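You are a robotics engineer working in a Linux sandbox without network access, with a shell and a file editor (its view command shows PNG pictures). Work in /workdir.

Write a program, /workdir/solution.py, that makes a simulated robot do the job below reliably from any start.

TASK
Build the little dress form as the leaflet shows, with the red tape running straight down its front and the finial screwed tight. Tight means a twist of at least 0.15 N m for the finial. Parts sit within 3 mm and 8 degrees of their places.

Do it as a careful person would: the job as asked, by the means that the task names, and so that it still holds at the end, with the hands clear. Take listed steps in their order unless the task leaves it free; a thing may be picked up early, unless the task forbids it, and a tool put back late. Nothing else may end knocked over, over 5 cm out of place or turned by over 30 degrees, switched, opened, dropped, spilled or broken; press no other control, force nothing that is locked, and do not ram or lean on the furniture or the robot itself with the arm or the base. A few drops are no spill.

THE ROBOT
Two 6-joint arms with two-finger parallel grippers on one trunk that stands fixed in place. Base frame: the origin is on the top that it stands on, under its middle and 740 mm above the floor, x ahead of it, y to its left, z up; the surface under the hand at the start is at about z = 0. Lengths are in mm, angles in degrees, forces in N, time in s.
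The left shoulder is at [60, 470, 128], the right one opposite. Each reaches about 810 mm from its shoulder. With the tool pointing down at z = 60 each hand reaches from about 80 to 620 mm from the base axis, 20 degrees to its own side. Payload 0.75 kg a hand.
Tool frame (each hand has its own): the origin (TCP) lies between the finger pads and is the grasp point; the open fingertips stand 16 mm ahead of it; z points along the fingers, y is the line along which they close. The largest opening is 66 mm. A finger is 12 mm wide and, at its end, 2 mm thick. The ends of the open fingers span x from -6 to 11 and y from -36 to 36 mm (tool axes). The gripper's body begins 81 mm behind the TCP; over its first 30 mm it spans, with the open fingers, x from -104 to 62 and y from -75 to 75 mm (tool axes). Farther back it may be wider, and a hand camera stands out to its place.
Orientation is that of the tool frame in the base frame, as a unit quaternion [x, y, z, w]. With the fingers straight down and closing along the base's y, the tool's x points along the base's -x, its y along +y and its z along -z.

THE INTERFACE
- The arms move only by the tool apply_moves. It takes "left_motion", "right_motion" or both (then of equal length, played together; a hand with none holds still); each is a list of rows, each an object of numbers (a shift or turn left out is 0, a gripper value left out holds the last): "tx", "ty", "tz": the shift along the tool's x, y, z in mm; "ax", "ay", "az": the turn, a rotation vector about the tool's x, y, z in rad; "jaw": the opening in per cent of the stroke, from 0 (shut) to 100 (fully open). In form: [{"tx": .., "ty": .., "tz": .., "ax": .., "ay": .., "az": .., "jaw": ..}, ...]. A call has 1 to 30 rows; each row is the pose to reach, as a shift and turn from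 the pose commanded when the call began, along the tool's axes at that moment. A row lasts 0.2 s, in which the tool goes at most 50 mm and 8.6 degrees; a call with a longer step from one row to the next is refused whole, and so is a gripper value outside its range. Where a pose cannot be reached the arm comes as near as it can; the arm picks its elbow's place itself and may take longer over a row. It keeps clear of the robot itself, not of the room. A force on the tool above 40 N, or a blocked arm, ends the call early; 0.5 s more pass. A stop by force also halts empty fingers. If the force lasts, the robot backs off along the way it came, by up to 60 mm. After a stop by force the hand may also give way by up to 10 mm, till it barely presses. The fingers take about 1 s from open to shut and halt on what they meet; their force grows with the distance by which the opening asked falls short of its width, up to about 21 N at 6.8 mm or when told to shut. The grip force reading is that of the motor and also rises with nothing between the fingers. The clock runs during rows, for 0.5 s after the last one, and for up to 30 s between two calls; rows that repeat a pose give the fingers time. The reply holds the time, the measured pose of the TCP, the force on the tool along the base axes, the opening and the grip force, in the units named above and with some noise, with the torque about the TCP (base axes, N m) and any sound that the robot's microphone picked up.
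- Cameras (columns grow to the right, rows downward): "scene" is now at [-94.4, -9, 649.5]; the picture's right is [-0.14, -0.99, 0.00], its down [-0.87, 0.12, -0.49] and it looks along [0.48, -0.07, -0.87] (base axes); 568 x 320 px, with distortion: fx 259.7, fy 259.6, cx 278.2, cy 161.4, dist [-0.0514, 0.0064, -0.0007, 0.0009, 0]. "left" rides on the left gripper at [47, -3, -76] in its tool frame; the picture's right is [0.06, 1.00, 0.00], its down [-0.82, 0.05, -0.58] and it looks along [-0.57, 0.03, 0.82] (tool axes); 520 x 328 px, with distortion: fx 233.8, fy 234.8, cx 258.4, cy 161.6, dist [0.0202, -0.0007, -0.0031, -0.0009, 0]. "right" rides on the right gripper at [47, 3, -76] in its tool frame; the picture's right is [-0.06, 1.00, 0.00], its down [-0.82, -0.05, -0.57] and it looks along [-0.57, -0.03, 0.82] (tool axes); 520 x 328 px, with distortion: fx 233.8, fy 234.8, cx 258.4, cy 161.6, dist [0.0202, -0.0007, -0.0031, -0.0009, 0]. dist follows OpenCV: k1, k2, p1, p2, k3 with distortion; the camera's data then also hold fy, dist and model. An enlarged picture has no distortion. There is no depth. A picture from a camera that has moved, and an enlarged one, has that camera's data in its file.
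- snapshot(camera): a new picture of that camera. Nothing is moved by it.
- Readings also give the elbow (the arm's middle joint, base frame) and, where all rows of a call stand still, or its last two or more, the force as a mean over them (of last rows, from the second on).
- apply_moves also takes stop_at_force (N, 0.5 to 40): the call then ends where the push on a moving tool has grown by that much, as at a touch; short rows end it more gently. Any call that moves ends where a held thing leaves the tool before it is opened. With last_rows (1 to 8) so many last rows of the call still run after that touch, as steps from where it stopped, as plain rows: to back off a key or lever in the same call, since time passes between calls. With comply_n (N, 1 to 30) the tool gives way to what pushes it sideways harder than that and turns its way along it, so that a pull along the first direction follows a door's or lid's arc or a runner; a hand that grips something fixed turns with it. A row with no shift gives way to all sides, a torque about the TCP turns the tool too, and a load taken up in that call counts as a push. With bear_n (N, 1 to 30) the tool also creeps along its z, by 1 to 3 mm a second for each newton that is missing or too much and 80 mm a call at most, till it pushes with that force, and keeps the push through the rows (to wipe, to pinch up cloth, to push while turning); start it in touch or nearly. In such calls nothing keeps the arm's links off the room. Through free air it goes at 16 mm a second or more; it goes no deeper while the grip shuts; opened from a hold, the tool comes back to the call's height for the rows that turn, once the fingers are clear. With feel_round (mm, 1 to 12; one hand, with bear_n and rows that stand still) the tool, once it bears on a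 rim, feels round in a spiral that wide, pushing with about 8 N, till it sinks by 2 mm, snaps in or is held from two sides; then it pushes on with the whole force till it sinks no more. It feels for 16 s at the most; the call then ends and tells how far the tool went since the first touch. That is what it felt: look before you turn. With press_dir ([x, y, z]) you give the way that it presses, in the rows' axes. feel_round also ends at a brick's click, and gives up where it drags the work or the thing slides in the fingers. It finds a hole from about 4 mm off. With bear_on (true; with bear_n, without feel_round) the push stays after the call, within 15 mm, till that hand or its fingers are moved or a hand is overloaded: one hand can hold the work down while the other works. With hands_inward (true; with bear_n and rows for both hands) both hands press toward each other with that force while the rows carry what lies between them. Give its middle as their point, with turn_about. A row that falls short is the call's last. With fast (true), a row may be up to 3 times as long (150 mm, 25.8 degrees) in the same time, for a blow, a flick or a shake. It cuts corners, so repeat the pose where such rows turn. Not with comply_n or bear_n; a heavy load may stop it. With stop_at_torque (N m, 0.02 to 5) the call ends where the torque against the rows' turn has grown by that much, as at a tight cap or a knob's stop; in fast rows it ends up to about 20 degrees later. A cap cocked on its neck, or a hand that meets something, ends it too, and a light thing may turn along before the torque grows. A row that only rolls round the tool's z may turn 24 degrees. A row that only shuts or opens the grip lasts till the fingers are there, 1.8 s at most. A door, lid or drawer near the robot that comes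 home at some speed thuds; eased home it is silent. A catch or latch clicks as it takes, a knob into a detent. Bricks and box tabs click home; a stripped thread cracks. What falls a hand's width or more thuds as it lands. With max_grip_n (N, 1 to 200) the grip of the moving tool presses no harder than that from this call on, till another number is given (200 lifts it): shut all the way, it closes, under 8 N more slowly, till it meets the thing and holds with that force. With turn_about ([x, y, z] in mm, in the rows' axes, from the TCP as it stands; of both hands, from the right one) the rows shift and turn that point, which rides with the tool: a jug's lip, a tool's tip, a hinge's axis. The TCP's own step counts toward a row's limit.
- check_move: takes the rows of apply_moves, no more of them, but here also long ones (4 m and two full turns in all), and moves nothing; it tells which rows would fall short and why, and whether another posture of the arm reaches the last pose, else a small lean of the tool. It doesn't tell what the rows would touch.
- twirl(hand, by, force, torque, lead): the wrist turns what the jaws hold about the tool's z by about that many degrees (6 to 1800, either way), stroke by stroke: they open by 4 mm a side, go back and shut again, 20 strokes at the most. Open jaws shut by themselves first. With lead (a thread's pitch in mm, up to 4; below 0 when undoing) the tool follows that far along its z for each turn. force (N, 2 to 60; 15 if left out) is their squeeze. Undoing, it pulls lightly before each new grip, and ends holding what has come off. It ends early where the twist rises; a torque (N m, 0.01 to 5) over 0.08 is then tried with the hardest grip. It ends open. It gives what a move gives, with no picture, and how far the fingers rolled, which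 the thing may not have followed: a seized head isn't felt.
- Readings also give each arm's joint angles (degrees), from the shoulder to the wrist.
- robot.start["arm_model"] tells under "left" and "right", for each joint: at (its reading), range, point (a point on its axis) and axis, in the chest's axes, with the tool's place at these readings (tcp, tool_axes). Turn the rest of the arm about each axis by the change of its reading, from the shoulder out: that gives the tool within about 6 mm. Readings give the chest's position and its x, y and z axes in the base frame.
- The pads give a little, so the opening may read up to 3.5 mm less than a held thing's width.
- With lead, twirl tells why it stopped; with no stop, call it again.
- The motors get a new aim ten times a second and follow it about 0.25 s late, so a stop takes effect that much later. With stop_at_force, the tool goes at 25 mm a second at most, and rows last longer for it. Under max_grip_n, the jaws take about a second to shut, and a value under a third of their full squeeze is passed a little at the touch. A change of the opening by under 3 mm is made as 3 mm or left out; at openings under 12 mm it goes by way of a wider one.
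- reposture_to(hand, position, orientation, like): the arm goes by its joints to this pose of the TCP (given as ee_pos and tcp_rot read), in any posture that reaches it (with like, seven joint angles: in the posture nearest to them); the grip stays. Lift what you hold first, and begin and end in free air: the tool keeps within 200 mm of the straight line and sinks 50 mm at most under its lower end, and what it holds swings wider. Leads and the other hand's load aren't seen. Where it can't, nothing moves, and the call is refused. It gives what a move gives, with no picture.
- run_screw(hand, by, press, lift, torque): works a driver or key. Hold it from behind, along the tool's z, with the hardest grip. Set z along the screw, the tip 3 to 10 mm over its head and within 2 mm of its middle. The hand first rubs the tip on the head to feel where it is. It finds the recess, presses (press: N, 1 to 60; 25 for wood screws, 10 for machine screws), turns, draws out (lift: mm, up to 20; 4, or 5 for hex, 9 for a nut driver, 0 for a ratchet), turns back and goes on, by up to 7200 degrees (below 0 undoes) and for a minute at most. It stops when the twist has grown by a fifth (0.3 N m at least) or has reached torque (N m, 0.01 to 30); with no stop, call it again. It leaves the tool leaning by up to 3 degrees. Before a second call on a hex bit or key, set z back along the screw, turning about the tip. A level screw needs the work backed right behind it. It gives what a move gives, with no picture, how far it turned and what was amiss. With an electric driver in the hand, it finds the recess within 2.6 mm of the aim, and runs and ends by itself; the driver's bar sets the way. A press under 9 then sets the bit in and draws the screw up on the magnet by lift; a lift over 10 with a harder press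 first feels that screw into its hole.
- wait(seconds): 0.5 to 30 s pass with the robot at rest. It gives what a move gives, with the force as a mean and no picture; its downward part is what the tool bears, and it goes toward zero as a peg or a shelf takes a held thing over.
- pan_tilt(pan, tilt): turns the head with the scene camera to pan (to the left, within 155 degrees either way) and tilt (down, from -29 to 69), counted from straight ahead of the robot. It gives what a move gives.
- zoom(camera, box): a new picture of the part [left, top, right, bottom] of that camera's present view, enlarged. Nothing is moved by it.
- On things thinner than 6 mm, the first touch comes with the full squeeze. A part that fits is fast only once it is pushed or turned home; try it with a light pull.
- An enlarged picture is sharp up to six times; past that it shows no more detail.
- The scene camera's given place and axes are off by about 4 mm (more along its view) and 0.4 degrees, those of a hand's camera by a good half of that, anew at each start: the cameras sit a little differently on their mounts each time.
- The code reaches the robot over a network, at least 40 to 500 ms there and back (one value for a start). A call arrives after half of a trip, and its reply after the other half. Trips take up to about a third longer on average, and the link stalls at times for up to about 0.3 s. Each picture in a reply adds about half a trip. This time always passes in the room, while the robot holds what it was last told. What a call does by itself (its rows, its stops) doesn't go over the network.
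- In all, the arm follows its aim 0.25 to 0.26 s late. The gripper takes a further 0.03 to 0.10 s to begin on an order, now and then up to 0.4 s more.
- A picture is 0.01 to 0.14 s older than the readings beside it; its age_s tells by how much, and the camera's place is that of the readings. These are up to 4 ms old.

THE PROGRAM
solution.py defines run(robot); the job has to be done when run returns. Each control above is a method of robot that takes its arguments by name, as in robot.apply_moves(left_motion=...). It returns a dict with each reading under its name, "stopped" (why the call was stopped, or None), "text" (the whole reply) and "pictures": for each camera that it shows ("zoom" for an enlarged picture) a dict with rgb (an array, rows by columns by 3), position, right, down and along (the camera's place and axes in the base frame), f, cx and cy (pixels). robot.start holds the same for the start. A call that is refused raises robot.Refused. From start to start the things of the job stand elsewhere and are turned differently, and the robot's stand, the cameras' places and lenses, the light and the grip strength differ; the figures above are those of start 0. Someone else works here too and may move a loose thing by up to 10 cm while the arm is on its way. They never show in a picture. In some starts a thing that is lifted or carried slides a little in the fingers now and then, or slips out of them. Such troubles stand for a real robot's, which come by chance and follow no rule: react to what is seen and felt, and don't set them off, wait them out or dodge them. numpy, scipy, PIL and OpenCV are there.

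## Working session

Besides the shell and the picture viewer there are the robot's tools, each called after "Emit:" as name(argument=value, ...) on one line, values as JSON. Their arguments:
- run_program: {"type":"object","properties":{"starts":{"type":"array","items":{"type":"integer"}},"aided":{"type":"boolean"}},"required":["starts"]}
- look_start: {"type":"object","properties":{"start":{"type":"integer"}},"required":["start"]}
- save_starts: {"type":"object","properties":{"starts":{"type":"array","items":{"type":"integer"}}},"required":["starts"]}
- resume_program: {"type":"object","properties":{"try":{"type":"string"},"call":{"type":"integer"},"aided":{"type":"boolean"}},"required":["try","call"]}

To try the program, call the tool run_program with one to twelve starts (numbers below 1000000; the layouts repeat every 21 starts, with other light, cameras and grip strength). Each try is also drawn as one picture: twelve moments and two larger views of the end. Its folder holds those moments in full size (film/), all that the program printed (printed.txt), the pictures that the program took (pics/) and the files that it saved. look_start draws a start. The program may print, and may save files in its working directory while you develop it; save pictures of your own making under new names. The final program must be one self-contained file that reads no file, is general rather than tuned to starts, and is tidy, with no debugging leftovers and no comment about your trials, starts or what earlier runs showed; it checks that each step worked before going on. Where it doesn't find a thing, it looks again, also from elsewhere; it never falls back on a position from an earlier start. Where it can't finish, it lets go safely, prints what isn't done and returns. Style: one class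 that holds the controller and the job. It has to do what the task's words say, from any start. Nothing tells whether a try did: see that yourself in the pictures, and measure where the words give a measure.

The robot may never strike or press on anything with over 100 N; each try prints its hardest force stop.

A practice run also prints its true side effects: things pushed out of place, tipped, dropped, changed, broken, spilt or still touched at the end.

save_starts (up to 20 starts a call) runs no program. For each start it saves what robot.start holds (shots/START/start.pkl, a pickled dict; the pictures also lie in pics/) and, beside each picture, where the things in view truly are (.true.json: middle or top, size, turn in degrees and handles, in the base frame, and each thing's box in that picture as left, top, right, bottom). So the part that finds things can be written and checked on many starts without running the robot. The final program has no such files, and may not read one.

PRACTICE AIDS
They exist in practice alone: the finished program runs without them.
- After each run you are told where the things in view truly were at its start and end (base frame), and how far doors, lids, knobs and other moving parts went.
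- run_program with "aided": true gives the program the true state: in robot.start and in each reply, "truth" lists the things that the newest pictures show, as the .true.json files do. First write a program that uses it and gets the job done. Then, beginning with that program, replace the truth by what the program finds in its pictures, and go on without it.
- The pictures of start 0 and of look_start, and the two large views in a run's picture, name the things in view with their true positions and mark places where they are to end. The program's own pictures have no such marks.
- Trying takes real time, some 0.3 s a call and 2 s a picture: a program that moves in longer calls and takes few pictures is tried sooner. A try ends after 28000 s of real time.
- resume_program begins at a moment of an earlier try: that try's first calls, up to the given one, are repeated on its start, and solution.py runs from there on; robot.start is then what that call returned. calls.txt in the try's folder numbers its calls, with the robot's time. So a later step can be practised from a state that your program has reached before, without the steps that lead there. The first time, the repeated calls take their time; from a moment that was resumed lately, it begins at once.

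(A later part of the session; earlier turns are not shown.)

```bash
cd /workdir/dev; cat src/e_*.py
```

```text
# ------------------------------------------------------------------ the job
# The filter's state. An arm: joint offsets, pedestal pose, camera mount, passing error of the
# tool. The scene camera: mount, passing error. A part: its step from a stored pose.
SLOTS = {"left": np.arange(24), "right": np.arange(24, 48), "scene": np.arange(48, 60)}
SLOTS.update({name: np.arange(6) + 60 + 6 * k for k, name in enumerate(PARTS)})
PASSING = {"left": spread(0.7, 0.7, 0.2, 0.2), "right": spread(0.7, 0.7, 0.2, 0.2),
           "scene": spread(0.3, 0.3, 0.06, 0.06)}
STIRRED = np.array([0.04, 0.12, 0.15, 0.12, 0.12, 0.12]) * DEG
ROW_KEYS = ("tx", "ty", "tz", "ax", "ay", "az")
SIGHT = 18 * DEG
LOOSE = spread(3, 3, 5, 5)


def other_hand(hand):
    return HANDS[hand == "left"]


class Setback(Exception):
    """A step did not work out."""


class DressFormBuilder:
    def __init__(self, robot):
        self.robot = robot
        start = robot.start
        chest = pose(np.array(start["chest axes"]).T, start["chest position"])
        self.arms = {}
        self.x = np.zeros(60 + 6 * len(PARTS))
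        self.P = np.zeros((len(self.x), len(self.x)))
        for hand in HANDS:
            shoulder = carry(chest, np.array(start["arm_model"][hand]["point"][1]))
            self.arms[hand] = Record(shoulder=shoulder, calibrated=False, load=None, q=None, parked=None, used=[])
            offsets = np.diag(np.square(np.array([1.2, 0.7, 0.7, 3.5, 3.5, 3.5]) * DEG))
            for k, block in enumerate((offsets, spread(7, 5, 0.5, 0.5), spread(1.8, 1.8, 0.3, 0.3),
                                       PASSING[hand])):
                self.loosen(SLOTS[hand][6 * k:6 * k + 6], block)
        self.loosen(SLOTS["scene"][:6], spread(3.5, 6, 0.35, 0.35))
        self.loosen(SLOTS["scene"][6:], PASSING["scene"])
        self.read(start)
        for hand, arm in self.arms.items():
            arm.mount = inv(forward(arm.shoulder, arm.q)) @ camera_pose(start["pictures"][hand])
            arm.command = arm.q - droop(arm.q)
        self.head = camera_pose(start["pictures"]["scene"])
        self.lenses = start["pictures"]
        self.stored = {}
        self.stack = []
        self.tape_seen = set()
        self.front = None
        self.failed_grips = []
        self.last_seen = np.zeros(3)
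        self.taken_upright = True
        self.torque = 0.0
        self.furniture = stand_prisms([arm.shoulder for arm in self.arms.values()])
        self.random = np.random.default_rng(0)

    # -------------------------------------------------------------- what is believed
    def read(self, reply):
        self.reply = reply
        for hand, arm in self.arms.items():
            T = pose(quaternion_matrix(reply[hand + "_tcp_rot"]), reply[hand + "_ee_pos"])
            q = backward(arm.shoulder, T)
            if arm.q is not None and abs(q - arm.q).max() > 0.1 * DEG:
                self.forget_passing(hand, np.exp(-norm(q - arm.q) / (60 * DEG)))
            arm.q, arm.opening = q, reply[hand + "_opening"]
        return reply

    def loosen(self, slots, covariance):
        self.P[np.ix_(slots, slots)] += covariance

    def forget_passing(self, name, kept):
        slots = SLOTS[name][-6:]
        self.x[slots] *= kept
        self.P[slots] *= kept
        self.P[:, slots] *= kept
        self.loosen(slots, (1 - kept ** 2) * PASSING[name])

    def pedestal(self, hand, x):
        return shift(*self.arms[hand].shoulder) @ nudge(x[SLOTS[hand][6:12]])

    def tool(self, hand, x=None, q=None):
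        """The true pose of a tool, at its present joint readings or at others."""
        x = self.x if x is None else x
        q = (self.arms[hand].q if q is None else q) + x[SLOTS[hand][:6]]
        return self.pedestal(hand, x) @ forward(np.zeros(3), q) @ nudge(x[SLOTS[hand][18:]])

    def posture(self, hand, T):
        """The joint readings at which a tool truly has pose T."""
        errors = self.x[SLOTS[hand]]
        bare = inv(self.pedestal(hand, self.x)) @ T @ inv(nudge(errors[18:]))
        return backward(np.zeros(3), bare) - errors[:6]

    def camera(self, name, x=None):
        x = self.x if x is None else x
        if name == "scene":
            return self.head @ nudge(x[SLOTS[name][:6]] + x[SLOTS[name][6:]])
        return self.tool(name, x) @ self.arms[name].mount @ nudge(x[SLOTS[name][12:18]])

    def holder(self, name):
        return next((hand for hand in HANDS if self.arms[hand].load == name), None)

    def grip_pose(self, name, x=None):
        """A part's pose in the tool that holds it, else in the base frame."""
        return self.stored[name] @ nudge((self.x if x is None else x)[SLOTS[name]])

    def place(self, name, x=None):
        T, hand = self.grip_pose(name, x), self.holder(name)
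        return T if hand is None else self.tool(hand, x) @ T

    def slopes(self, function, x, names):
        """A function of the state and its derivatives by the errors of the named things."""
        names = set(names) | {self.holder(name) for name in names} - {None}
        value = function(x)
        J = np.zeros((len(value), len(x)))
        for i in np.concatenate([SLOTS[name] for name in names]):
            size = 0.1 if self.P[i, i] > 0.02 else 1e-3
            moved = x.copy()
            moved[i] += size
            J[:, i] = (function(moved) - value) / size
        return value, J

    def learn(self, misfit, names, noise, limit=np.inf):
        """Takes in a measurement whose misfit should be nil, unless it is too surprising."""
        x = self.x
        for _ in range(4):
            value, J = self.slopes(misfit, x, names)
            news = -value - J @ (self.x - x)
            weight = inv(J @ self.P @ J.T + noise)
            gain = self.P @ J.T @ weight
            x, last = self.x + gain @ news, x
            if abs(x - last)[SLOTS[names[0]][3:6]].max() < 0.3 * DEG:
                break
        surprise = news @ weight @ news
        if surprise < limit:
            rest = np.eye(len(x)) - gain @ J
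            self.P = rest @ self.P @ rest.T + gain @ noise @ gain.T + np.diag((0.02 * (x - self.x)) ** 2)
            self.x = x
        return surprise

    def assume(self, name, T, doubt):
        """Starts afresh with a part at pose T."""
        slots = SLOTS[name]
        self.stored[name] = T
        self.x[slots] = self.P[slots] = self.P[:, slots] = 0
        self.loosen(slots, doubt)

    def rebase(self, name, function, names):
        """Gives a part the pose that a function of the state yields, with its doubt carried over."""
        T = function(self.x)
        F = np.eye(len(self.x))
        F[SLOTS[name]] = self.slopes(lambda x: between(T, function(x)), self.x, names)[1]
        self.stored[name], self.x[SLOTS[name]], self.P = T, 0, F @ self.P @ F.T

    # -------------------------------------------------------------- looking
    def finger_poses(self, hand):
        half = self.arms[hand].opening / 2
        return [self.tool(hand) @ shift(3, 0, 0) @ turn(2, side) @ shift(0, half, 0) for side in (0, np.pi)]

    def take(self, camera, box=None):
        if box is None:
            picture = self.robot.snapshot(camera=camera)["pictures"][camera]
        else:
            picture = self.robot.zoom(camera=camera, box=[int(round(b)) for b in box])["pictures"]["zoom"]
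        if camera == "scene":
            self.head = camera_pose(picture)
            self.forget_passing("scene", 0.5)
        view = view_of(picture)
        view.camera = camera
        return view

    def furnish(self, view):
        """Enters in a view what may hide things from its camera."""
        into = inv(self.camera(view.camera))
        view.solids = [(name, solid, into @ self.place(name)) for name in self.stored for solid in SOLIDS[name]]
        view.solids += [(None, FINGER, into @ T) for hand in HANDS for T in self.finger_poses(hand)]
        balls = np.vstack([self.balls(hand, self.arms[hand].q)[:BODY_BALLS]
                           for hand in HANDS if hand != view.camera])
        view.balls = np.c_[carry(into, balls[:, :3]), 0.9 * balls[:, 3]]

    def measure(self, view, name, least=0.55):
        """Fits a part in a view and learns from it: True if found, False if not, None if out of sight."""
        def relative(x):
            return inv(self.camera(view.camera, x)) @ self.place(name, x)

        expected, names = relative(self.x), (view.camera, name)
        at = pixels(view, expected[:3, 3])
        if expected[2, 3] < 30 or (abs(at - view.size / 2) > view.size).any():
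            return None
        self.furnish(view)
        J = self.slopes(lambda x: between(expected, relative(x)), self.x, names)[1]
        fit = fit_part(view, name, expected, J @ self.P @ J.T)
        if fit is None:
            return None
        fit.surprise = np.inf
        if fit.share > least and fit.count >= 15:
            fit.surprise = self.learn(lambda x: between(fit.measured, relative(x)), names,
                                      fit.covariance + spread(0.08, 0.08, 0.1, 0.1), limit=30)
        self.note(view, name, fit)
        if fit.surprise < 30 and name in TAPED and name not in self.tape_seen:
            self.read_tape(view, name)
        return bool(fit.surprise < 30)

    def read_tape(self, view, name):
        """Turns the belief about a section round if its tape shows on the other side."""
        front, back = tape_sides(view, materials(view), name, inv(self.camera(view.camera)) @ self.place(name))
        red, plain = ([share is not None and test(share) for share in (front, back)]
                      for test in (lambda share: share > 0.6, lambda share: share < 0.1))
        self.say("tape", name, front, back)
        if (red[0] or plain[1]) != (red[1] or plain[0]):
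            self.tape_seen.add(name)
            if red[1] or plain[0]:
                offset = 2 * np.mean(SOLIDS[name][0].rows[:, 3])
                self.rebase(name, lambda x: self.grip_pose(name, x) @ shift(y=offset) @ turn(2, np.pi), (name,))
                self.loosen(SLOTS[name], spread(1.5, 0.1, 0.1, 1.5))
                self.measure(view, name)

    def note(self, view, name, fit):
        pass

    def track(self, view, name, doubt):
        """Measures a part that may have shifted by about the doubt."""
        found = self.measure(view, name)
        if found is False:
            self.loosen(SLOTS[name], doubt)
            found = self.measure(view, name)
        return found

    def middle(self, name):
        return carry(self.place(name), middle_of(name))

    def box(self, camera, point, width):
        """The part of a camera's picture that shows so many mm round a point, or None."""
        lens = self.lenses[camera]
        local = carry(inv(self.camera(camera)), np.array(point, float))
        flat = local[:2] / max(local[2], 1)
        k1, k2 = lens.get("dist", (0, 0))[:2]
        at = [lens["cx"], lens["cy"]] + lens["f"] * flat * (1 + k1 * flat @ flat + k2 * (flat @ flat) ** 2)
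        size = np.array(lens["rgb"].shape[1::-1])
        half = size / size[1] * np.clip(lens["f"] * width / 2 / max(local[2], 1), size[1] / 12, size[1] / 2)
        if local[2] < 1 or (abs(at - size / 2) > size / 2 - half[1] / 2).any():
            return None
        at = np.clip(at, half, size - half)
        return [*(at - half), *(at + half)]

    def turn_head(self, point):
        away = np.array(point, float) - self.head[:3, 3]
        pan = np.arctan2(point[1], point[0] - HEAD_AXIS) / DEG
        tilt = np.arctan2(-away[2], np.hypot(away[0], away[1])) / DEG
        self.aim_head(pan, tilt)

    def aim_head(self, pan, tilt):
        self.read(self.robot.pan_tilt(pan=float(np.clip(pan, -150, 150)), tilt=float(np.clip(tilt, 0, 68))))
        return self.take("scene")

    def close_up(self, point, width):
        """An enlarged picture from the head, which turns if it has to."""
        if self.box("scene", point, width) is None:
            self.turn_head(point)
        return self.take("scene", self.box("scene", point, width))

    # -------------------------------------------------------------- room and routes
    def balls(self, hand, q, opening=None, load=None):
        """The arm as balls in the base frame, for one or many postures; load is (part, grip pose)."""
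        half = (self.arms[hand].opening if opening is None else opening) / 2
        finger = FINGER_BALLS + [0, half, 0, 0]
        on_tool = [HAND_BALLS, finger, finger * [1, -1, 1, 1]]
        if load:
            filling = part_balls(load[0])
            on_tool.append(np.c_[carry(load[1], filling[:, :3]), filling[:, 3]])
        found = []
        frames = links(np.zeros(3), q + self.x[SLOTS[hand][:6]])
        for (axes, origin), balls in zip(frames, (UPPER_BALLS, FORE_BALLS, np.vstack(on_tool))):
            centres = np.einsum("...ij,bj->...bi", axes, balls[:, :3]) + origin[..., None, :]
            centres = carry(self.pedestal(hand, self.x), centres)
            found.append(np.concatenate([centres, balls[:, 3:] + 0 * centres[..., :1]], -1))
        return np.concatenate(found, -2)

    def things(self, but=()):
        """The furniture and the parts that are not in a hand."""
        names = [name for name in self.stored if name not in but and not self.holder(name)]
        return self.furniture + [found for name in names for found in part_prisms(name, self.place(name))]

    def obstacles(self, hand):
        other = other_hand(hand)
        balls = self.balls(other, self.arms[other].q, load=self.load_of(other))
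        return self.things() + [prism(shift(*ball[:3]), (0, 0), ball[3] + 10, ball[3] + 10) for ball in balls[1::2]]

    def room(self, hand, q, prisms, opening=None, load=None, table=0.0):
        """The least gap round the arm in each posture; the table counts as so much lower."""
        balls = self.balls(hand, q, opening, load)
        over_table = balls[..., 2] - balls[..., 3] + table
        from_walls = REACH_OF_ROOM - abs(balls[..., :2]).max(-1) - balls[..., 3]
        upper, gripper = balls[..., :len(UPPER_BALLS), None, :], balls[..., None, BODY_BALLS - len(HAND_BALLS):, :]
        folded = norm(upper[..., :3] - gripper[..., :3], axis=-1) - upper[..., 3] - gripper[..., 3]
        return np.minimum(np.min([gaps(balls, prisms), over_table, from_walls], axis=(0, -1)),
                          folded.min((-1, -2)) - 10)

    def load_of(self, hand):
        name = self.arms[hand].load
        return name and (name, self.grip_pose(name))

    def route(self, hand, goal):
        """Postures that lead to the goal by straight runs of the joints, clear of everything."""
        arm, prisms, load = self.arms[hand], self.obstacles(hand), self.load_of(hand)
        margin = 20 if arm.calibrated else 45
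        ends = np.array([arm.q, goal])
        end_room = np.minimum(self.room(hand, ends, prisms, load=load) - 1.5, margin)
        end_places = links(arm.shoulder, ends)[2][1]

        def free(a, b):
            run = np.linspace(a, b, int(abs(b - a).max() / (1.5 * DEG)) + 2)
            away = norm(links(arm.shoulder, run)[2][1][:, None] - end_places, axis=2)
            needed = np.minimum(margin, (end_room + 0.2 * away).min(1))
            return (self.room(hand, run, prisms, load=load) >= needed).all()

        if free(*ends):
            return [goal]
        nodes = list(ends)
        for q in ends:
            nodes += [self.posture(hand, shift(z=up) @ self.tool(hand, q=q)) for up in (30, 70, 130, 200)]
        for _ in range(150):
            q = ends[0] + self.random.uniform(-0.2, 1.2, 6) * (ends[1] - ends[0])
            q = q + self.random.normal(0, 15 * DEG, 6) * [1, 1, 1, 0.3, 0, 2]
            q[4] = np.pi - q[1] - q[2] + self.random.uniform(-30, 10) * DEG
            nodes.append(q)
        nodes = np.array(nodes)
        usable = self.room(hand, nodes, prisms, load=load) >= margin
        nodes = nodes[(usable & [within_limits(q) for q in nodes]) | (np.arange(len(nodes)) < 2)]
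        cost = norm((nodes[:, None] - nodes) * [1.5, 1.5, 1, 0.5, 0.5, 0.3], axis=2) + 0.1
        checked = set()
        for _ in range(400):
            length, parents = dijkstra(cost, indices=1, return_predecessors=True)
            if np.isinf(length[0]):
                break
            path = [0]
            while path[-1] != 1:
                path.append(parents[path[-1]])
            for leg in zip(path, path[1:]):
                if leg not in checked and not free(nodes[leg[0]], nodes[leg[1]]):
                    cost[leg] = cost[leg[::-1]] = np.inf
                    break
                checked.add(leg)
            else:
                return list(nodes[path[1:]])
        raise Setback("there is no free way for the arm")

    # -------------------------------------------------------------- moving
    def rows(self, hand, commands):
        arm = self.arms[hand]
        origin = forward(arm.shoulder, arm.command)
        return [dict(zip(ROW_KEYS, between(origin, forward(arm.shoulder, q)).tolist())) for q in commands]

    def accepts(self, hand, postures):
        """Whether the robot itself would go through these postures."""
        rows = self.rows(hand, [q - droop(q) for q in postures])
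        return "short" not in self.robot.check_move(**{hand + "_motion": rows})["text"]

    def send(self, hand, commands, jaw=None, **options):
        """Plays joint commands as rows; True if they were ended by the torque that was to end them."""
        arm, rows = self.arms[hand], self.rows(hand, commands)
        if jaw is not None:
            rows = [dict(row, jaw=float(np.clip(jaw / 0.66, 0, 100))) for row in rows]
        reply = self.read(self.robot.apply_moves(**{hand + "_motion": rows}, **options))
        arm.command = commands[-1]
        if reply["stopped"] or "short" in reply["text"]:
            arm.command = arm.q - 0.8 * droop(arm.q)
            self.say("STOP", reply["stopped"] or [l for l in reply["text"].split("\n") if "short" in l])
            if not (reply["stopped"] and "stop_at_torque" in options):
                raise Setback(f"the {hand} arm did not get through: {reply['stopped'] or 'it fell short'}")
        return bool(reply["stopped"])

    def pull(self, hand):
        """How far the command and gravity pull at each joint."""
        arm = self.arms[hand]
        return arm.command + droop(arm.q) - arm.q

    def revise_command(self, hand, moved):
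        """Corrects the believed command, which no reading tells, by where the joints came to rest."""
        arm, pull = self.arms[hand], self.pull(hand)
        limit = play(arm.q)
        true = np.where(abs(moved) > STIRRED, np.sign(moved) * limit, np.clip(pull, -limit, limit))
        arm.command = arm.command + 0.4 * np.clip(true - pull, -0.8 * DEG, 0.8 * DEG)

    def run_joints(self, hand, run, pace, in_air=True, **options):
        """Follows close-set postures, the command leading each joint by its droop and play."""
        arm, pull, commands = self.arms[hand], self.pull(hand), []
        last, moved = arm.q, np.zeros(6)
        for q in run:
            step = np.where(abs(q - last) > 0.04 * DEG, q - last, 0)
            last, moved = last + step, np.where(step * moved < 0, 0, moved) + step
            pull = np.where(moved, np.sign(moved) * play(q), pull)
            commands.append(q - droop(q) + pull)
        rows = paced(arm.shoulder, np.array([arm.command] + commands), pace)
        for first in range(0, len(rows), 30):
            if self.send(hand, rows[first:first + 30], **options):
                return True
        if in_air:
            self.revise_command(hand, np.where(abs(moved) > 0.3 * DEG, moved, 0))
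        return False

    def travel(self, hand, goal):
        for q in self.route(hand, goal):
            self.run_joints(hand, np.linspace(self.arms[hand].q, q, 60)[1:], 30 if self.arms[hand].load else 42)

    def glide(self, hand, T, pace=8, in_air=True):
        """Moves the tool straight to pose T."""
        origin = self.tool(hand)
        step = between(origin, T)
        run = np.array([self.posture(hand, origin @ nudge(share * step)) for share in np.linspace(0, 1, 21)[1:]])
        if not within_limits(run[-1], -3 * DEG):
            raise Setback("a pose is out of reach")
        self.run_joints(hand, run, pace, in_air)

    def trim(self, hand, point, goal, in_air=True):
        """Shifts the command so that a point of the tool comes nearest to the goal; gives what is left.

        Small turns are not carried out reliably, so there is none. The shift is chosen by its
        mean outcome under the joints' play and the scatter of the motors' aim.
        """
        arm, draw = self.arms[hand], self.random.normal
        now, aim, limit = carry(self.tool(hand), point), forward(arm.shoulder, arm.command), play(arm.q)
        effect = np.array([carry(self.tool(hand, q=arm.q + 1e-3 * unit), point) - now for unit in np.eye(6)]) / 1e-3
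        drive = np.array([backward(arm.shoulder, shift(*-0.5 * unit) @ aim) - arm.command for unit in np.eye(3)]) / -0.5
        pulls = self.pull(hand) + draw(0, 0.35, (60, 3)) @ drive + draw(0, 0.03 * DEG, (60, 6))
        pulls = np.vstack([pulls, 2 * self.pull(hand) - pulls])
        best = goal - now
        for width in (2, 0.7, 0.2):
            shifts = best + draw(0, width, (150, 3))
            pulled = pulls + (shifts @ drive)[:, None]
            miss = now + (pulled - np.clip(pulled, -limit, limit)) @ effect - goal
            best = shifts[np.square(miss * [1, 1, 0.4]).sum((1, 2)).argmin()]
        before = arm.q
        self.send(hand, [backward(arm.shoulder, shift(*share * best) @ aim) for share in (0.6, 1)])
        if in_air:
            self.revise_command(hand, arm.q - before)
        return carry(self.tool(hand), point) - goal

    def lower(self, hand, point, T, rises, clear):
        """Steps a point of the tool down the z axis of pose T until it is held up; gives its height.

        Above the clear height it touches nothing.
        """
        for rise in rises:
            lag = self.trim(hand, point, (T @ shift(z=rise))[:3, 3], rise > clear)[2]
            if rise < clear and lag > 3.2:
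                break
        return rise + lag

    def relax(self, hand):
        """Takes the pull out of the joints, so that the arm stays put when it lets go."""
        q = self.arms[hand].q
        self.send(hand, [q - droop(q)])

    def set_jaws(self, hand, opening, **options):
        self.send(hand, [self.arms[hand].command] * 2, jaw=opening, **options)

    def eye_pose(self, hand, point, distance, azimuth, slant):
        """The tool pose whose camera sees the point ahead of the fingers, so far off the vertical."""
        sight = np.array([-np.sin(SIGHT), 0, np.cos(SIGHT)])
        spot = self.arms[hand].mount[:3, 3] + distance * sight
        return shift(*point) @ tool_turn(azimuth, slant - SIGHT) @ shift(*-spot)
```

```bash
cd /workdir/dev; cat src/f_*.py src/g_*.py
```

```text
    def is_parked(self, hand):
        arm = self.arms[hand]
        return arm.parked is not None and abs(arm.q - arm.parked).max() < 3 * DEG

    def park(self, hand):
        arm = self.arms[hand]
        if not self.is_parked(hand):
            self.travel(hand, self.posture(hand, shift(260, arm.shoulder[1], 300) @ FINGERS_DOWN))
            arm.parked = arm.q

    def clear_view(self):
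        """Takes the hands aside by a way that is free wherever the parts and the leaflet stand."""
        for hand, arm in self.arms.items():
            (x, y, z), side = self.tool(hand)[:3, 3], np.sign(arm.shoulder[1])
            self.glide(hand, shift(min(x, 290), side * max(side * y, 150), max(z, 230)) @ FINGERS_DOWN, 30)
        for hand in HANDS:
            self.park(hand)

    def viewpoints(self, hand, point, distances, slants, azimuths=(-np.pi, np.pi)):
        """Postures from which the hand's camera sees the point, the nearest first."""
        draw, arm = self.random.uniform, self.arms[hand]
        found = [self.posture(hand, self.eye_pose(hand, point, draw(*distances), draw(*azimuths),
                                                  draw(*slants) * DEG)) for _ in range(80)]
        found = np.array([q for q in found if within_limits(q, 4 * DEG)]).reshape(-1, 6)
        room = self.room(hand, found, self.things(), load=self.load_of(hand))
        found = found[room > (25 if arm.calibrated else 50)]
        return found[np.argsort(norm((found - arm.q) * [2, 2, 2, 2, 2, 1], axis=1))]

    def hover(self, point, distances, slants, azimuths=(-np.pi, np.pi)):
        """Brings the camera of a free hand to see a point; gives that hand, or None."""
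        for hand in sorted(HANDS, key=lambda hand: norm(self.arms[hand].shoulder - point)):
            choice = self.viewpoints(hand, point, distances, slants, azimuths)
            if len(choice) and not self.arms[hand].load:
                self.park(other_hand(hand))
                self.travel(hand, choice[0])
                return hand

    # -------------------------------------------------------------- finding things
    def missing(self):
        return [name for name in PARTS if name not in self.stored]

    def forget(self, name):
        self.stored.pop(name, None)
        self.tape_seen.discard(name)
        if name in self.stack:
            del self.stack[self.stack.index(name):]

    def find_front(self):
        """The form is to face the way that the leaflet faces."""
        for pan, tilt in ((0, 50), (0, 68), (45, 55), (-45, 55), (110, 68), (-110, 68), (150, 68), (-150, 68)):
            view = self.aim_head(pan, tilt)
            leaflet = find_leaflet(view, self.camera("scene"), materials(view))
            if leaflet is not None:
                self.furniture += leaflet_prisms(leaflet)
                self.front = -leaflet[:3, 1]
                return
        raise Setback("the leaflet was not found")

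    def known_pixels(self, view):
        mask = np.zeros(view.size[::-1], bool)
        for name in self.stored:
            T = inv(self.camera(view.camera)) @ self.place(name)
            if T[2, 3] > 80:
                mask |= grown(silhouette(view, name, T), 2 * view.f / T[2, 3])
        return mask

    def adopt(self, view, name, T):
        """Takes in a part newly seen at pose T; an upright one that touches no other stands flat on the table."""
        balls, eye = part_balls(name), self.camera(view.camera)
        others = [found for other in self.stored for found in part_prisms(other, self.place(other))]
        flat = T[2, 2] > np.cos(6 * DEG) and abs(T[2, 3]) < 8
        flat &= not others or gaps(np.c_[carry(T, balls[:, :3]), balls[:, 3] - 2], others).min() > 0
        self.assume(name, T, 0)
        self.rebase(name, lambda x: self.camera(view.camera, x) @ inv(eye) @ T, (view.camera,))
        self.loosen(SLOTS[name], spread(8, 8, 6, 4))
        if not self.measure(view, name):
            self.forget(name)
        elif flat:
            self.learn(lambda x: self.place(name, x)[2, [0, 1, 3]], (name,), np.diag([0.002, 0.002, 0.1]) ** 2)

    def identify(self, camera, point):
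        """Looks closely at a place, and takes in the missing part that lies there, if any."""
        box = self.box(camera, point, 150)
        if box is None:
            return
        view = self.take(camera, box)
        self.furnish(view)
        eye, stuff, known = self.camera(camera), materials(view), self.known_pixels(view)
        found = [(0, None, None)]
        for rests in (slice(1), slice(1, None)):
            found += [(score, name, T) for name in self.missing()
                      for score, T in guesses(view, eye, stuff, name, point, RESTING[name][rests], known)]
            score, name, T = max(found, key=lambda guess: guess[0])
            if len(self.missing()) > 3 and score > 0.65:
                break
        self.say("identify", point.round(), " ".join("%s:%.2f/%.1f" % (n, s, T[2, 2]) for s, n, T in sorted(found, key=lambda g: -g[0])[:5] if n))
        if score > 0.58:
            self.adopt(view, name, T)

    def seek_on_stack(self, camera):
        """Looks whether the part that comes next lies on the stack, seated or not."""
        self.count_stack()
        while self.stack and len(self.stack) < len(PARTS) and PARTS[len(self.stack)] in self.missing():
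            name = PARTS[len(self.stack)]
            box = self.box(camera, carry(self.seat(name), middle_of(name)), 130)
            if box is None:
                return
            view = self.take(camera, box)
            self.furnish(view)
            into, found = inv(self.camera(camera)), []
            for angle in (0, np.pi)[:1 + (name in TAPED)]:
                for rise in (0, ENTRY[name] / 2, ENTRY[name]):
                    fit = fit_part(view, name, into @ self.seat(name) @ turn(2, angle) @ shift(z=rise), LOOSE / 4)
                    found += [(fit.share, fit.pose)] if fit else []
            share, T = max(found, key=lambda guess: guess[0], default=(0, None))
            if share < 0.7:
                return
            self.adopt(view, name, inv(into) @ T)
            self.count_stack()
            if name not in self.stack:
                return

    def lookouts(self, hands_first):
        """Brings a camera to one place after the other, and names it each time."""
        head = [(0, 68), (0, 50), (40, 62), (-40, 62), (100, 68), (-100, 68)]
        spots = [(x, y, 0) for x in (200, 40, 340) for y in (0, 170, -170, 340, -340)]
        for pan, tilt in [] if hands_first else head:
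            self.aim_head(pan, tilt)
            yield "scene"
        for spot in sorted(spots, key=lambda spot: norm(spot - self.last_seen)):
            hand = self.hover(np.array(spot), (270, 330), (5, 30))
            if hand:
                yield hand

    def survey(self, hands_first=False):
        """Finds the parts whose places are not known."""
        lookouts = self.lookouts(hands_first)
        while self.missing():
            camera = next(lookouts, None)
            if camera is None:
                raise Setback("not found: " + ", ".join(self.missing()))
            self.seek_on_stack(camera)
            view = self.take(camera)
            points = blobs(view, self.camera(camera), materials(view), self.known_pixels(view))
            for point in points[:2 * len(self.missing()) + 4]:
                if self.missing() and all(norm(self.middle(name) - point) > 15 for name in self.stored):
                    self.identify(camera, point)
        self.count_stack()

    def review(self):
        """Checks from the head that each part still is where it is believed to be."""
        for name in PARTS:
            if name in self.stored and not self.holder(name):
                view = self.close_up(self.middle(name), 150 if name == "foot" else 110)
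                if self.track(view, name, spread(1.5, 1, 1.5, 3)) is False:
                    self.last_seen = self.middle(name)
                    self.forget(name)

    def calibrate(self, hand):
        """Looks at the foot and its neighbours from many sides, which shows the arm's errors."""
        arm = self.arms[hand]
        self.park(other_hand(hand))
        for _ in range(12):
            foot = self.place("foot")[:3, 3]
            spot = foot + (len(arm.used) % 2) * 0.35 * (arm.shoulder - foot) * [1, 1, 0]
            choice = self.viewpoints(hand, spot, (200, 320), (5, 50))
            if not len(choice):
                continue
            apart = [norm((choice - q) * [2, 2, 2, 2, 2, 1], axis=1) for q in arm.used]
            self.travel(hand, choice[np.min(apart, axis=0).argmax() if apart else 0])
            view = self.take(hand)
            near = sorted(self.stored, key=lambda name: (name != "foot", -SOLIDS[name][0].high[0]))
            if any([self.measure(view, name) for name in near]):
                arm.used.append(arm.q)
                arm.calibrated = len(arm.used) >= 3
            if len(arm.used) >= 7:
                return
        raise Setback(f"the {hand} hand's camera does not make out the parts")

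    def find_tape(self, name):
        """Looks at a section from its front or back until it is clear where the tape is."""
        for attempt in range(6):
            if name in self.tape_seen:
                return
            azimuth = heading(self.place(name)) + (0.5 + attempt) * np.pi
            hand = self.hover(self.middle(name), (150, 260), (35, 65), (azimuth - 0.7, azimuth + 0.7))
            if hand and self.track(self.take(hand), name, LOOSE) is False:
                raise Setback(f"the {name} is not where it was")
        if name not in self.tape_seen:
            raise Setback(f"the tape of the {name} was not seen")

    # -------------------------------------------------------------- the stack
    def seat(self, name, x=None):
        """The pose in which a part sits on the one before it, its tape to the front."""
        below = PARTS[PARTS.index(name) - 1]
        backwards = self.place(below)[:3, 1] @ self.front > 0
        return self.place(below, x) @ shift(z=BODY_HEIGHT[below]) @ turn(2, np.pi * backwards)

    def seat_turns(self, name):
        return np.arange(24 if name in ROUND else 1 if name in TAPED else 2) * (15 if name in ROUND else 180) * DEG

    def off_seat(self, name, x=None):
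        """A part's step from its seat; a turn that makes no difference to it is left out."""
        T = inv(self.seat(name, x)) @ self.place(name, x)
        angle = heading(T) if name in ROUND else 0 if name in TAPED else np.pi * round(heading(T) / np.pi)
        return step_of(T @ turn(2, -angle))

    def count_stack(self):
        """Adds to the stack the parts that are seen to sit on it."""
        for name in PARTS[len(self.stack):]:
            if name not in self.stored or self.holder(name):
                return
            if name != "foot":
                off = self.off_seat(name)
                high = ENTRY[name] + 1 if name == "finial" else 3
                if norm(off[:2]) > 3 or not -3 < off[2] < high or norm(off[3:]) > 7 * DEG:
                    return
                if name != "finial":
                    self.learn(lambda x: self.off_seat(name, x), (name, self.stack[-1]), spread(0.5, 0.15, 0.2, 3))
            self.stack.append(name)

    def in_the_way(self):
        """The highest part that lies on the stack without belonging there, if any."""
        axis = self.place("foot")[:2, 3]
        found = [name for name in self.stored if name not in self.stack and not self.holder(name)
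                 and norm(self.middle(name)[:2] - axis) < 45]
        return max(found, key=lambda name: self.middle(name)[2], default=None)

    # -------------------------------------------------------------- planning a grip
    def fits(self, hand, poses, prisms, opening):
        """The least room round the arm at these tool poses; -inf if one is out of reach."""
        run = np.array([self.posture(hand, T) for T in poses])
        if not all(within_limits(q, 2 * DEG) for q in run):
            return -np.inf
        return self.room(hand, run, prisms, opening, table=15).min()

    def pick_options(self, name, T):
        """The grips that an arm can take on a part at pose T, the best first."""
        prisms, found = self.things(but=(name,)), []
        for grip in grips(name, upright(T)):
            tool = T @ grip.tool
            if tool[2, 2] > -0.45 or abs(tool[2, 1]) > 0.5:
                continue
            poses = tool, tool @ shift(z=-25), tool @ shift(z=-60), shift(z=25) @ tool
            for hand in HANDS:
                for opening in (66, min(grip.width + 14, 66)):
                    corners = TIP + [(x, y, 0) for x in (-5, 5) for y in (-opening / 2 - 2, opening / 2 + 2)]
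                    room = self.fits(hand, poses, prisms, opening)
                    if room > -4 and carry(tool, corners)[:, 2].min() > 0.7:
                        q = self.posture(hand, tool)
                        cost = grip.cost + 10 * np.exp(-room / 6) + (opening < 66) + 2 * abs(tool[2, 1])
                        cost += sum(4 * np.exp(-norm(q - tried) / 0.4) for tried in self.failed_grips)
                        found.append(Record(cost=cost, hand=hand, grip=grip.tool, kind=grip.kind,
                                            width=grip.width, opening=opening))
                    if room > 8 or room == -np.inf:
                        break
        return sorted(found, key=lambda option: option.cost)

    def seat_plan(self, name, hand, grip):
        """How well a hand with this grip sets the part on the stack, and the turn it gives the part."""
        prisms, seat, best = self.things(but=(name, self.stack[-1])), self.seat(name), (np.inf, 0)
        for angle in self.seat_turns(name):
            T = seat @ turn(2, angle) @ grip
            q = self.posture(hand, shift(z=ENTRY[name] + 8) @ T)
            cost = abs(q[5]) / (120 * DEG) + 4 * np.exp(-(q[2] - LOWEST[2]) / (12 * DEG))
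            if cost < best[0]:
                poses = [T, shift(z=ENTRY[name] + 12) @ T]
                if name == "finial":
                    poses.append(seat @ turn(2, angle - FIRST_STROKE) @ shift(z=ENTRY[name] + 3) @ grip)
                room = self.fits(hand, poses, prisms, 50)
                best = min(best, (cost + 10 * np.exp(-room / 5) if room > 0 else np.inf, angle))
        return best

    def direct_grip(self, name, T, seat_costs):
        """The best grip that takes a part from pose T straight to its seat, or None."""
        best = None
        for option in self.pick_options(name, T):
            if best and option.cost > best.cost:
                break
            key = option.hand, option.kind
            if key not in seat_costs:
                seat_costs[key] = self.seat_plan(name, option.hand, option.grip)[0]
            option.cost += seat_costs[key]
            if option.cost < (best.cost if best else 12):
                best = option
        return best

    def table_poses(self, name, hand, grip):
        """Poses on free spots of the table to which a hand can bring a part, as upright as may be."""
        prisms, foot = self.things(but=(name,)), self.place("foot")[:3, 3]
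        spots = np.array([(x, y, 20, 0) for x in range(80, 281, 25) for y in range(-300, 301, 30)], float)
        merit = np.minimum(gaps(spots, prisms), 85) - 0.1 * norm(spots[:, :3] - foot, axis=1)
        spots = spots[np.argsort(-merit)][:40]
        spots = spots[gaps(spots, prisms) > SOLIDS[name][0].high[0] + 10]
        points = np.vstack([solid.points[::5] for solid in SOLIDS[name]])
        found = []
        for tilt in np.arange(0, 101, 10) * DEG:
            part = grip @ turn(1, -np.sign(grip[2, 0]) * tilt) @ inv(grip)
            part = shift(*-carry(part, middle_of(name)) * [1, 1, 0]) @ part
            part = shift(z=-carry(part, points)[:, 2].min()) @ part
            if (carry(part @ grip, HAND_BALLS[:, :3])[:, 2] - HAND_BALLS[:, 3]).min() < 8:
                continue
            for x, y, _, _ in spots:
                for angle in self.random.uniform(-np.pi, np.pi, 6):
                    T = shift(x, y) @ turn(2, angle) @ part
                    poses = T @ grip, shift(z=25) @ T @ grip, T @ grip @ shift(z=-40)
                    if self.fits(hand, poses, prisms, 66) > 12:
                        found.append(T)
                        break
            if found:
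                break
        return found

    def choose_grip(self, name, onward):
        T = self.place(name)
        option = self.direct_grip(name, T, {}) if onward and upright(T) else None
        if option:
            return option
        for option in self.pick_options(name, T)[:8]:
            if self.table_poses(name, option.hand, option.grip):
                return option
        raise Setback(f"no hand can take the {name}")

    # -------------------------------------------------------------- picking up and letting go
    def attach(self, name, hand):
        self.rebase(name, lambda x: inv(self.tool(hand, x)) @ self.place(name, x), (hand, name))
        self.arms[hand].load = name

    def pick(self, name, option):
        hand, grip = option.hand, option.grip
        self.park(other_hand(hand))
        self.failed_grips.append(self.posture(hand, self.place(name) @ grip))
        self.travel(hand, self.posture(hand, self.place(name) @ grip @ shift(z=-60)))
        if abs(self.arms[hand].opening - option.opening) > 3:
            self.set_jaws(hand, option.opening)
        if not self.accepts(hand, [self.posture(hand, self.place(name) @ grip)]):
            raise Setback(f"the arm does not reach the {name}")
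        for back in (22, 5, 0):
            if not self.track(self.take(hand), name, LOOSE):
                raise Setback(f"the {name} is not where it was")
            if back:
                self.glide(hand, self.place(name) @ grip @ shift(z=-back), 12)
        self.set_jaws(hand, min(option.width + 14, 66))
        spot = shift(*carry(self.place(name) @ grip, TIP))
        for rises in ((3, 1.4, 0), (-0.3,), (-0.6,)):
            if self.lower(hand, TIP, spot, rises, 1) < 0.8:
                break
        self.say("at", deg6(between(self.place(name) @ grip @ shift(*TIP), self.tool(hand) @ shift(*TIP))))
        self.set_jaws(hand, 0)
        self.taken_upright = upright(self.place(name))
        self.attach(name, hand)
        self.loosen(SLOTS[name], spread(1.0, 0.7, 1.5, 2))
        self.glide(hand, shift(z=25) @ self.tool(hand), 8)
        self.check_load(hand)
        self.failed_grips.clear()

    def check_load(self, hand, view=None):
        name = self.arms[hand].load
        self.loosen(SLOTS[name], spread(0.2, 0.3, 0.3, 0.3))
        if self.arms[hand].opening < 2 or not self.track(view or self.take(hand), name, 2 * LOOSE):
            raise Setback(f"the {name} is not in the hand")

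    def let_go(self, hand):
        """Opens the fingers by a little first, so that the part comes to rest between them."""
        arm, name = self.arms[hand], self.arms[hand].load
        self.relax(hand)
        if name:
            self.rebase(name, lambda x: self.place(name, x), (hand, name))
            arm.load = None
        for more in (5, 12):
            self.set_jaws(hand, arm.opening + more)

    def put_down(self, hand, onward):
        name = self.arms[hand].load
        grip, seat_costs, best = inv(self.grip_pose(name)), {}, (np.inf, None)
        for T in self.table_poses(name, hand, grip)[:20]:
            direct = self.direct_grip(name, T, seat_costs) if onward and self.taken_upright else None
            best = min(best, (direct.cost if direct else 99, T @ grip), key=lambda entry: entry[0])
            if best[0] < 2.5:
                break
        T = best[1]
        if T is None:
            raise Setback(f"there is no room to put the {name} down")
        self.travel(hand, self.posture(hand, shift(z=25) @ T))
        self.check_load(hand)
        lowest = min(carry(self.place(name), solid.points)[:, 2].min() for solid in SOLIDS[name])
        T = shift(z=-lowest) @ self.tool(hand)
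        for rise in (4, -1.5):
            self.glide(hand, shift(z=rise) @ T, 5, in_air=rise > 0)
        self.let_go(hand)
        self.set_jaws(hand, 66)
        self.glide(hand, self.tool(hand) @ shift(z=-40), 12)
        self.loosen(SLOTS[name], spread(1, 1, 1.5, 2))
        if not (self.taken_upright and self.track(self.take(hand), name, LOOSE)):
            self.last_seen = self.middle(name)
            self.forget(name)

    # -------------------------------------------------------------- setting on the stack
    def watch_joint(self, name, hand):
        """Looks at the carried part and the top of the stack from the hand and from the head."""
        view = self.take(hand)
        self.check_load(hand, view)
        seen = [self.measure(view, other) for other in self.stack[::-1]]
        view = self.close_up(self.seat(name)[:3, 3] + [0, 0, 8], 110)
        self.measure(view, name)
        seen += [self.track(view, other, spread(1, 0.2, 0.5, 2)) for other in self.stack[:-3:-1]]
        if not any(seen):
            raise Setback("the stack is not where it was")

    def over_seat(self, name, angle, rise):
        """The tool pose that holds the carried part so high over its seat."""
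        return self.seat(name) @ turn(2, angle) @ shift(z=rise) @ inv(self.grip_pose(name))

    def line_up(self, name, hand, angle, rise):
        """Holds the carried part square over its seat, however it has shifted in the fingers."""
        for _ in range(3):
            self.glide(hand, self.over_seat(name, angle, rise), 5)
            self.watch_joint(name, hand)
            if norm(between(self.tool(hand), self.over_seat(name, angle, rise))[3:]) < 1.4 * DEG:
                return

    def enter(self, name, hand, angle):
        """Dips the carried part onto its tenon or rod, a little farther aside each time, until it goes on."""
        entry = ENTRY[name]
        self.travel(hand, self.posture(hand, self.over_seat(name, angle, entry + 14)))
        self.watch_joint(name, hand)
        for attempt in range(16):
            self.line_up(name, hand, angle, entry + 5)
            aim = self.seat(name) @ turn(2, 2.4 * attempt) @ shift(0.35 * np.sqrt(max(attempt - 1, 0)))
            rises = entry + np.arange(4, -7, -1.3)
            height = self.lower(hand, self.grip_pose(name)[:3, 3], aim, rises, entry + 1)
            self.say("peck", attempt, round(height - entry, 1), deg6(self.off_seat(name)), self.reply[hand + "_force"])
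            if height < entry - (1.3 if name == "finial" else 2.5):
                return True
            self.glide(hand, self.over_seat(name, angle, entry + 10), 5)
        return False

    def set_on(self, name, hand, angle):
        if not self.enter(name, hand, angle):
            self.put_down(hand, True)
            raise Setback(f"the {name} does not go on")
        x, y, height = self.off_seat(name)[:3]
        rises = np.append(np.arange(height - 2.5, 0, -3), (-1.5, -3.5))
        self.lower(hand, self.grip_pose(name)[:3, 3], self.seat(name) @ shift(x / 2, y / 2), rises, np.inf)
        self.say("down", deg6(self.off_seat(name)), self.reply[hand + "_force"])
        if name == "finial":
            self.sweep(hand, self.over_seat(name, angle, self.off_seat(name)[2] - 2.5), -FIRST_STROKE)
            self.expect_twist(-SLACK)
        self.let_go(hand)
        self.glide(hand, shift(z=14) @ self.tool(hand), 8)
        self.set_jaws(hand, 66)
        self.loosen(SLOTS[name], spread(0.7, 1, 1, 1.5))
        for other in self.stack[1:]:
            self.loosen(SLOTS[other], spread(0.2, 0.02, 0.05, 0.7))
        found = self.track(self.take(hand), name, LOOSE)
        self.say("set", found, deg6(self.off_seat(name)), self.est(name), self.told(name))
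        self.count_stack()
        if not found or name not in self.stack:
            raise Setback(f"the {name} does not sit right")
```

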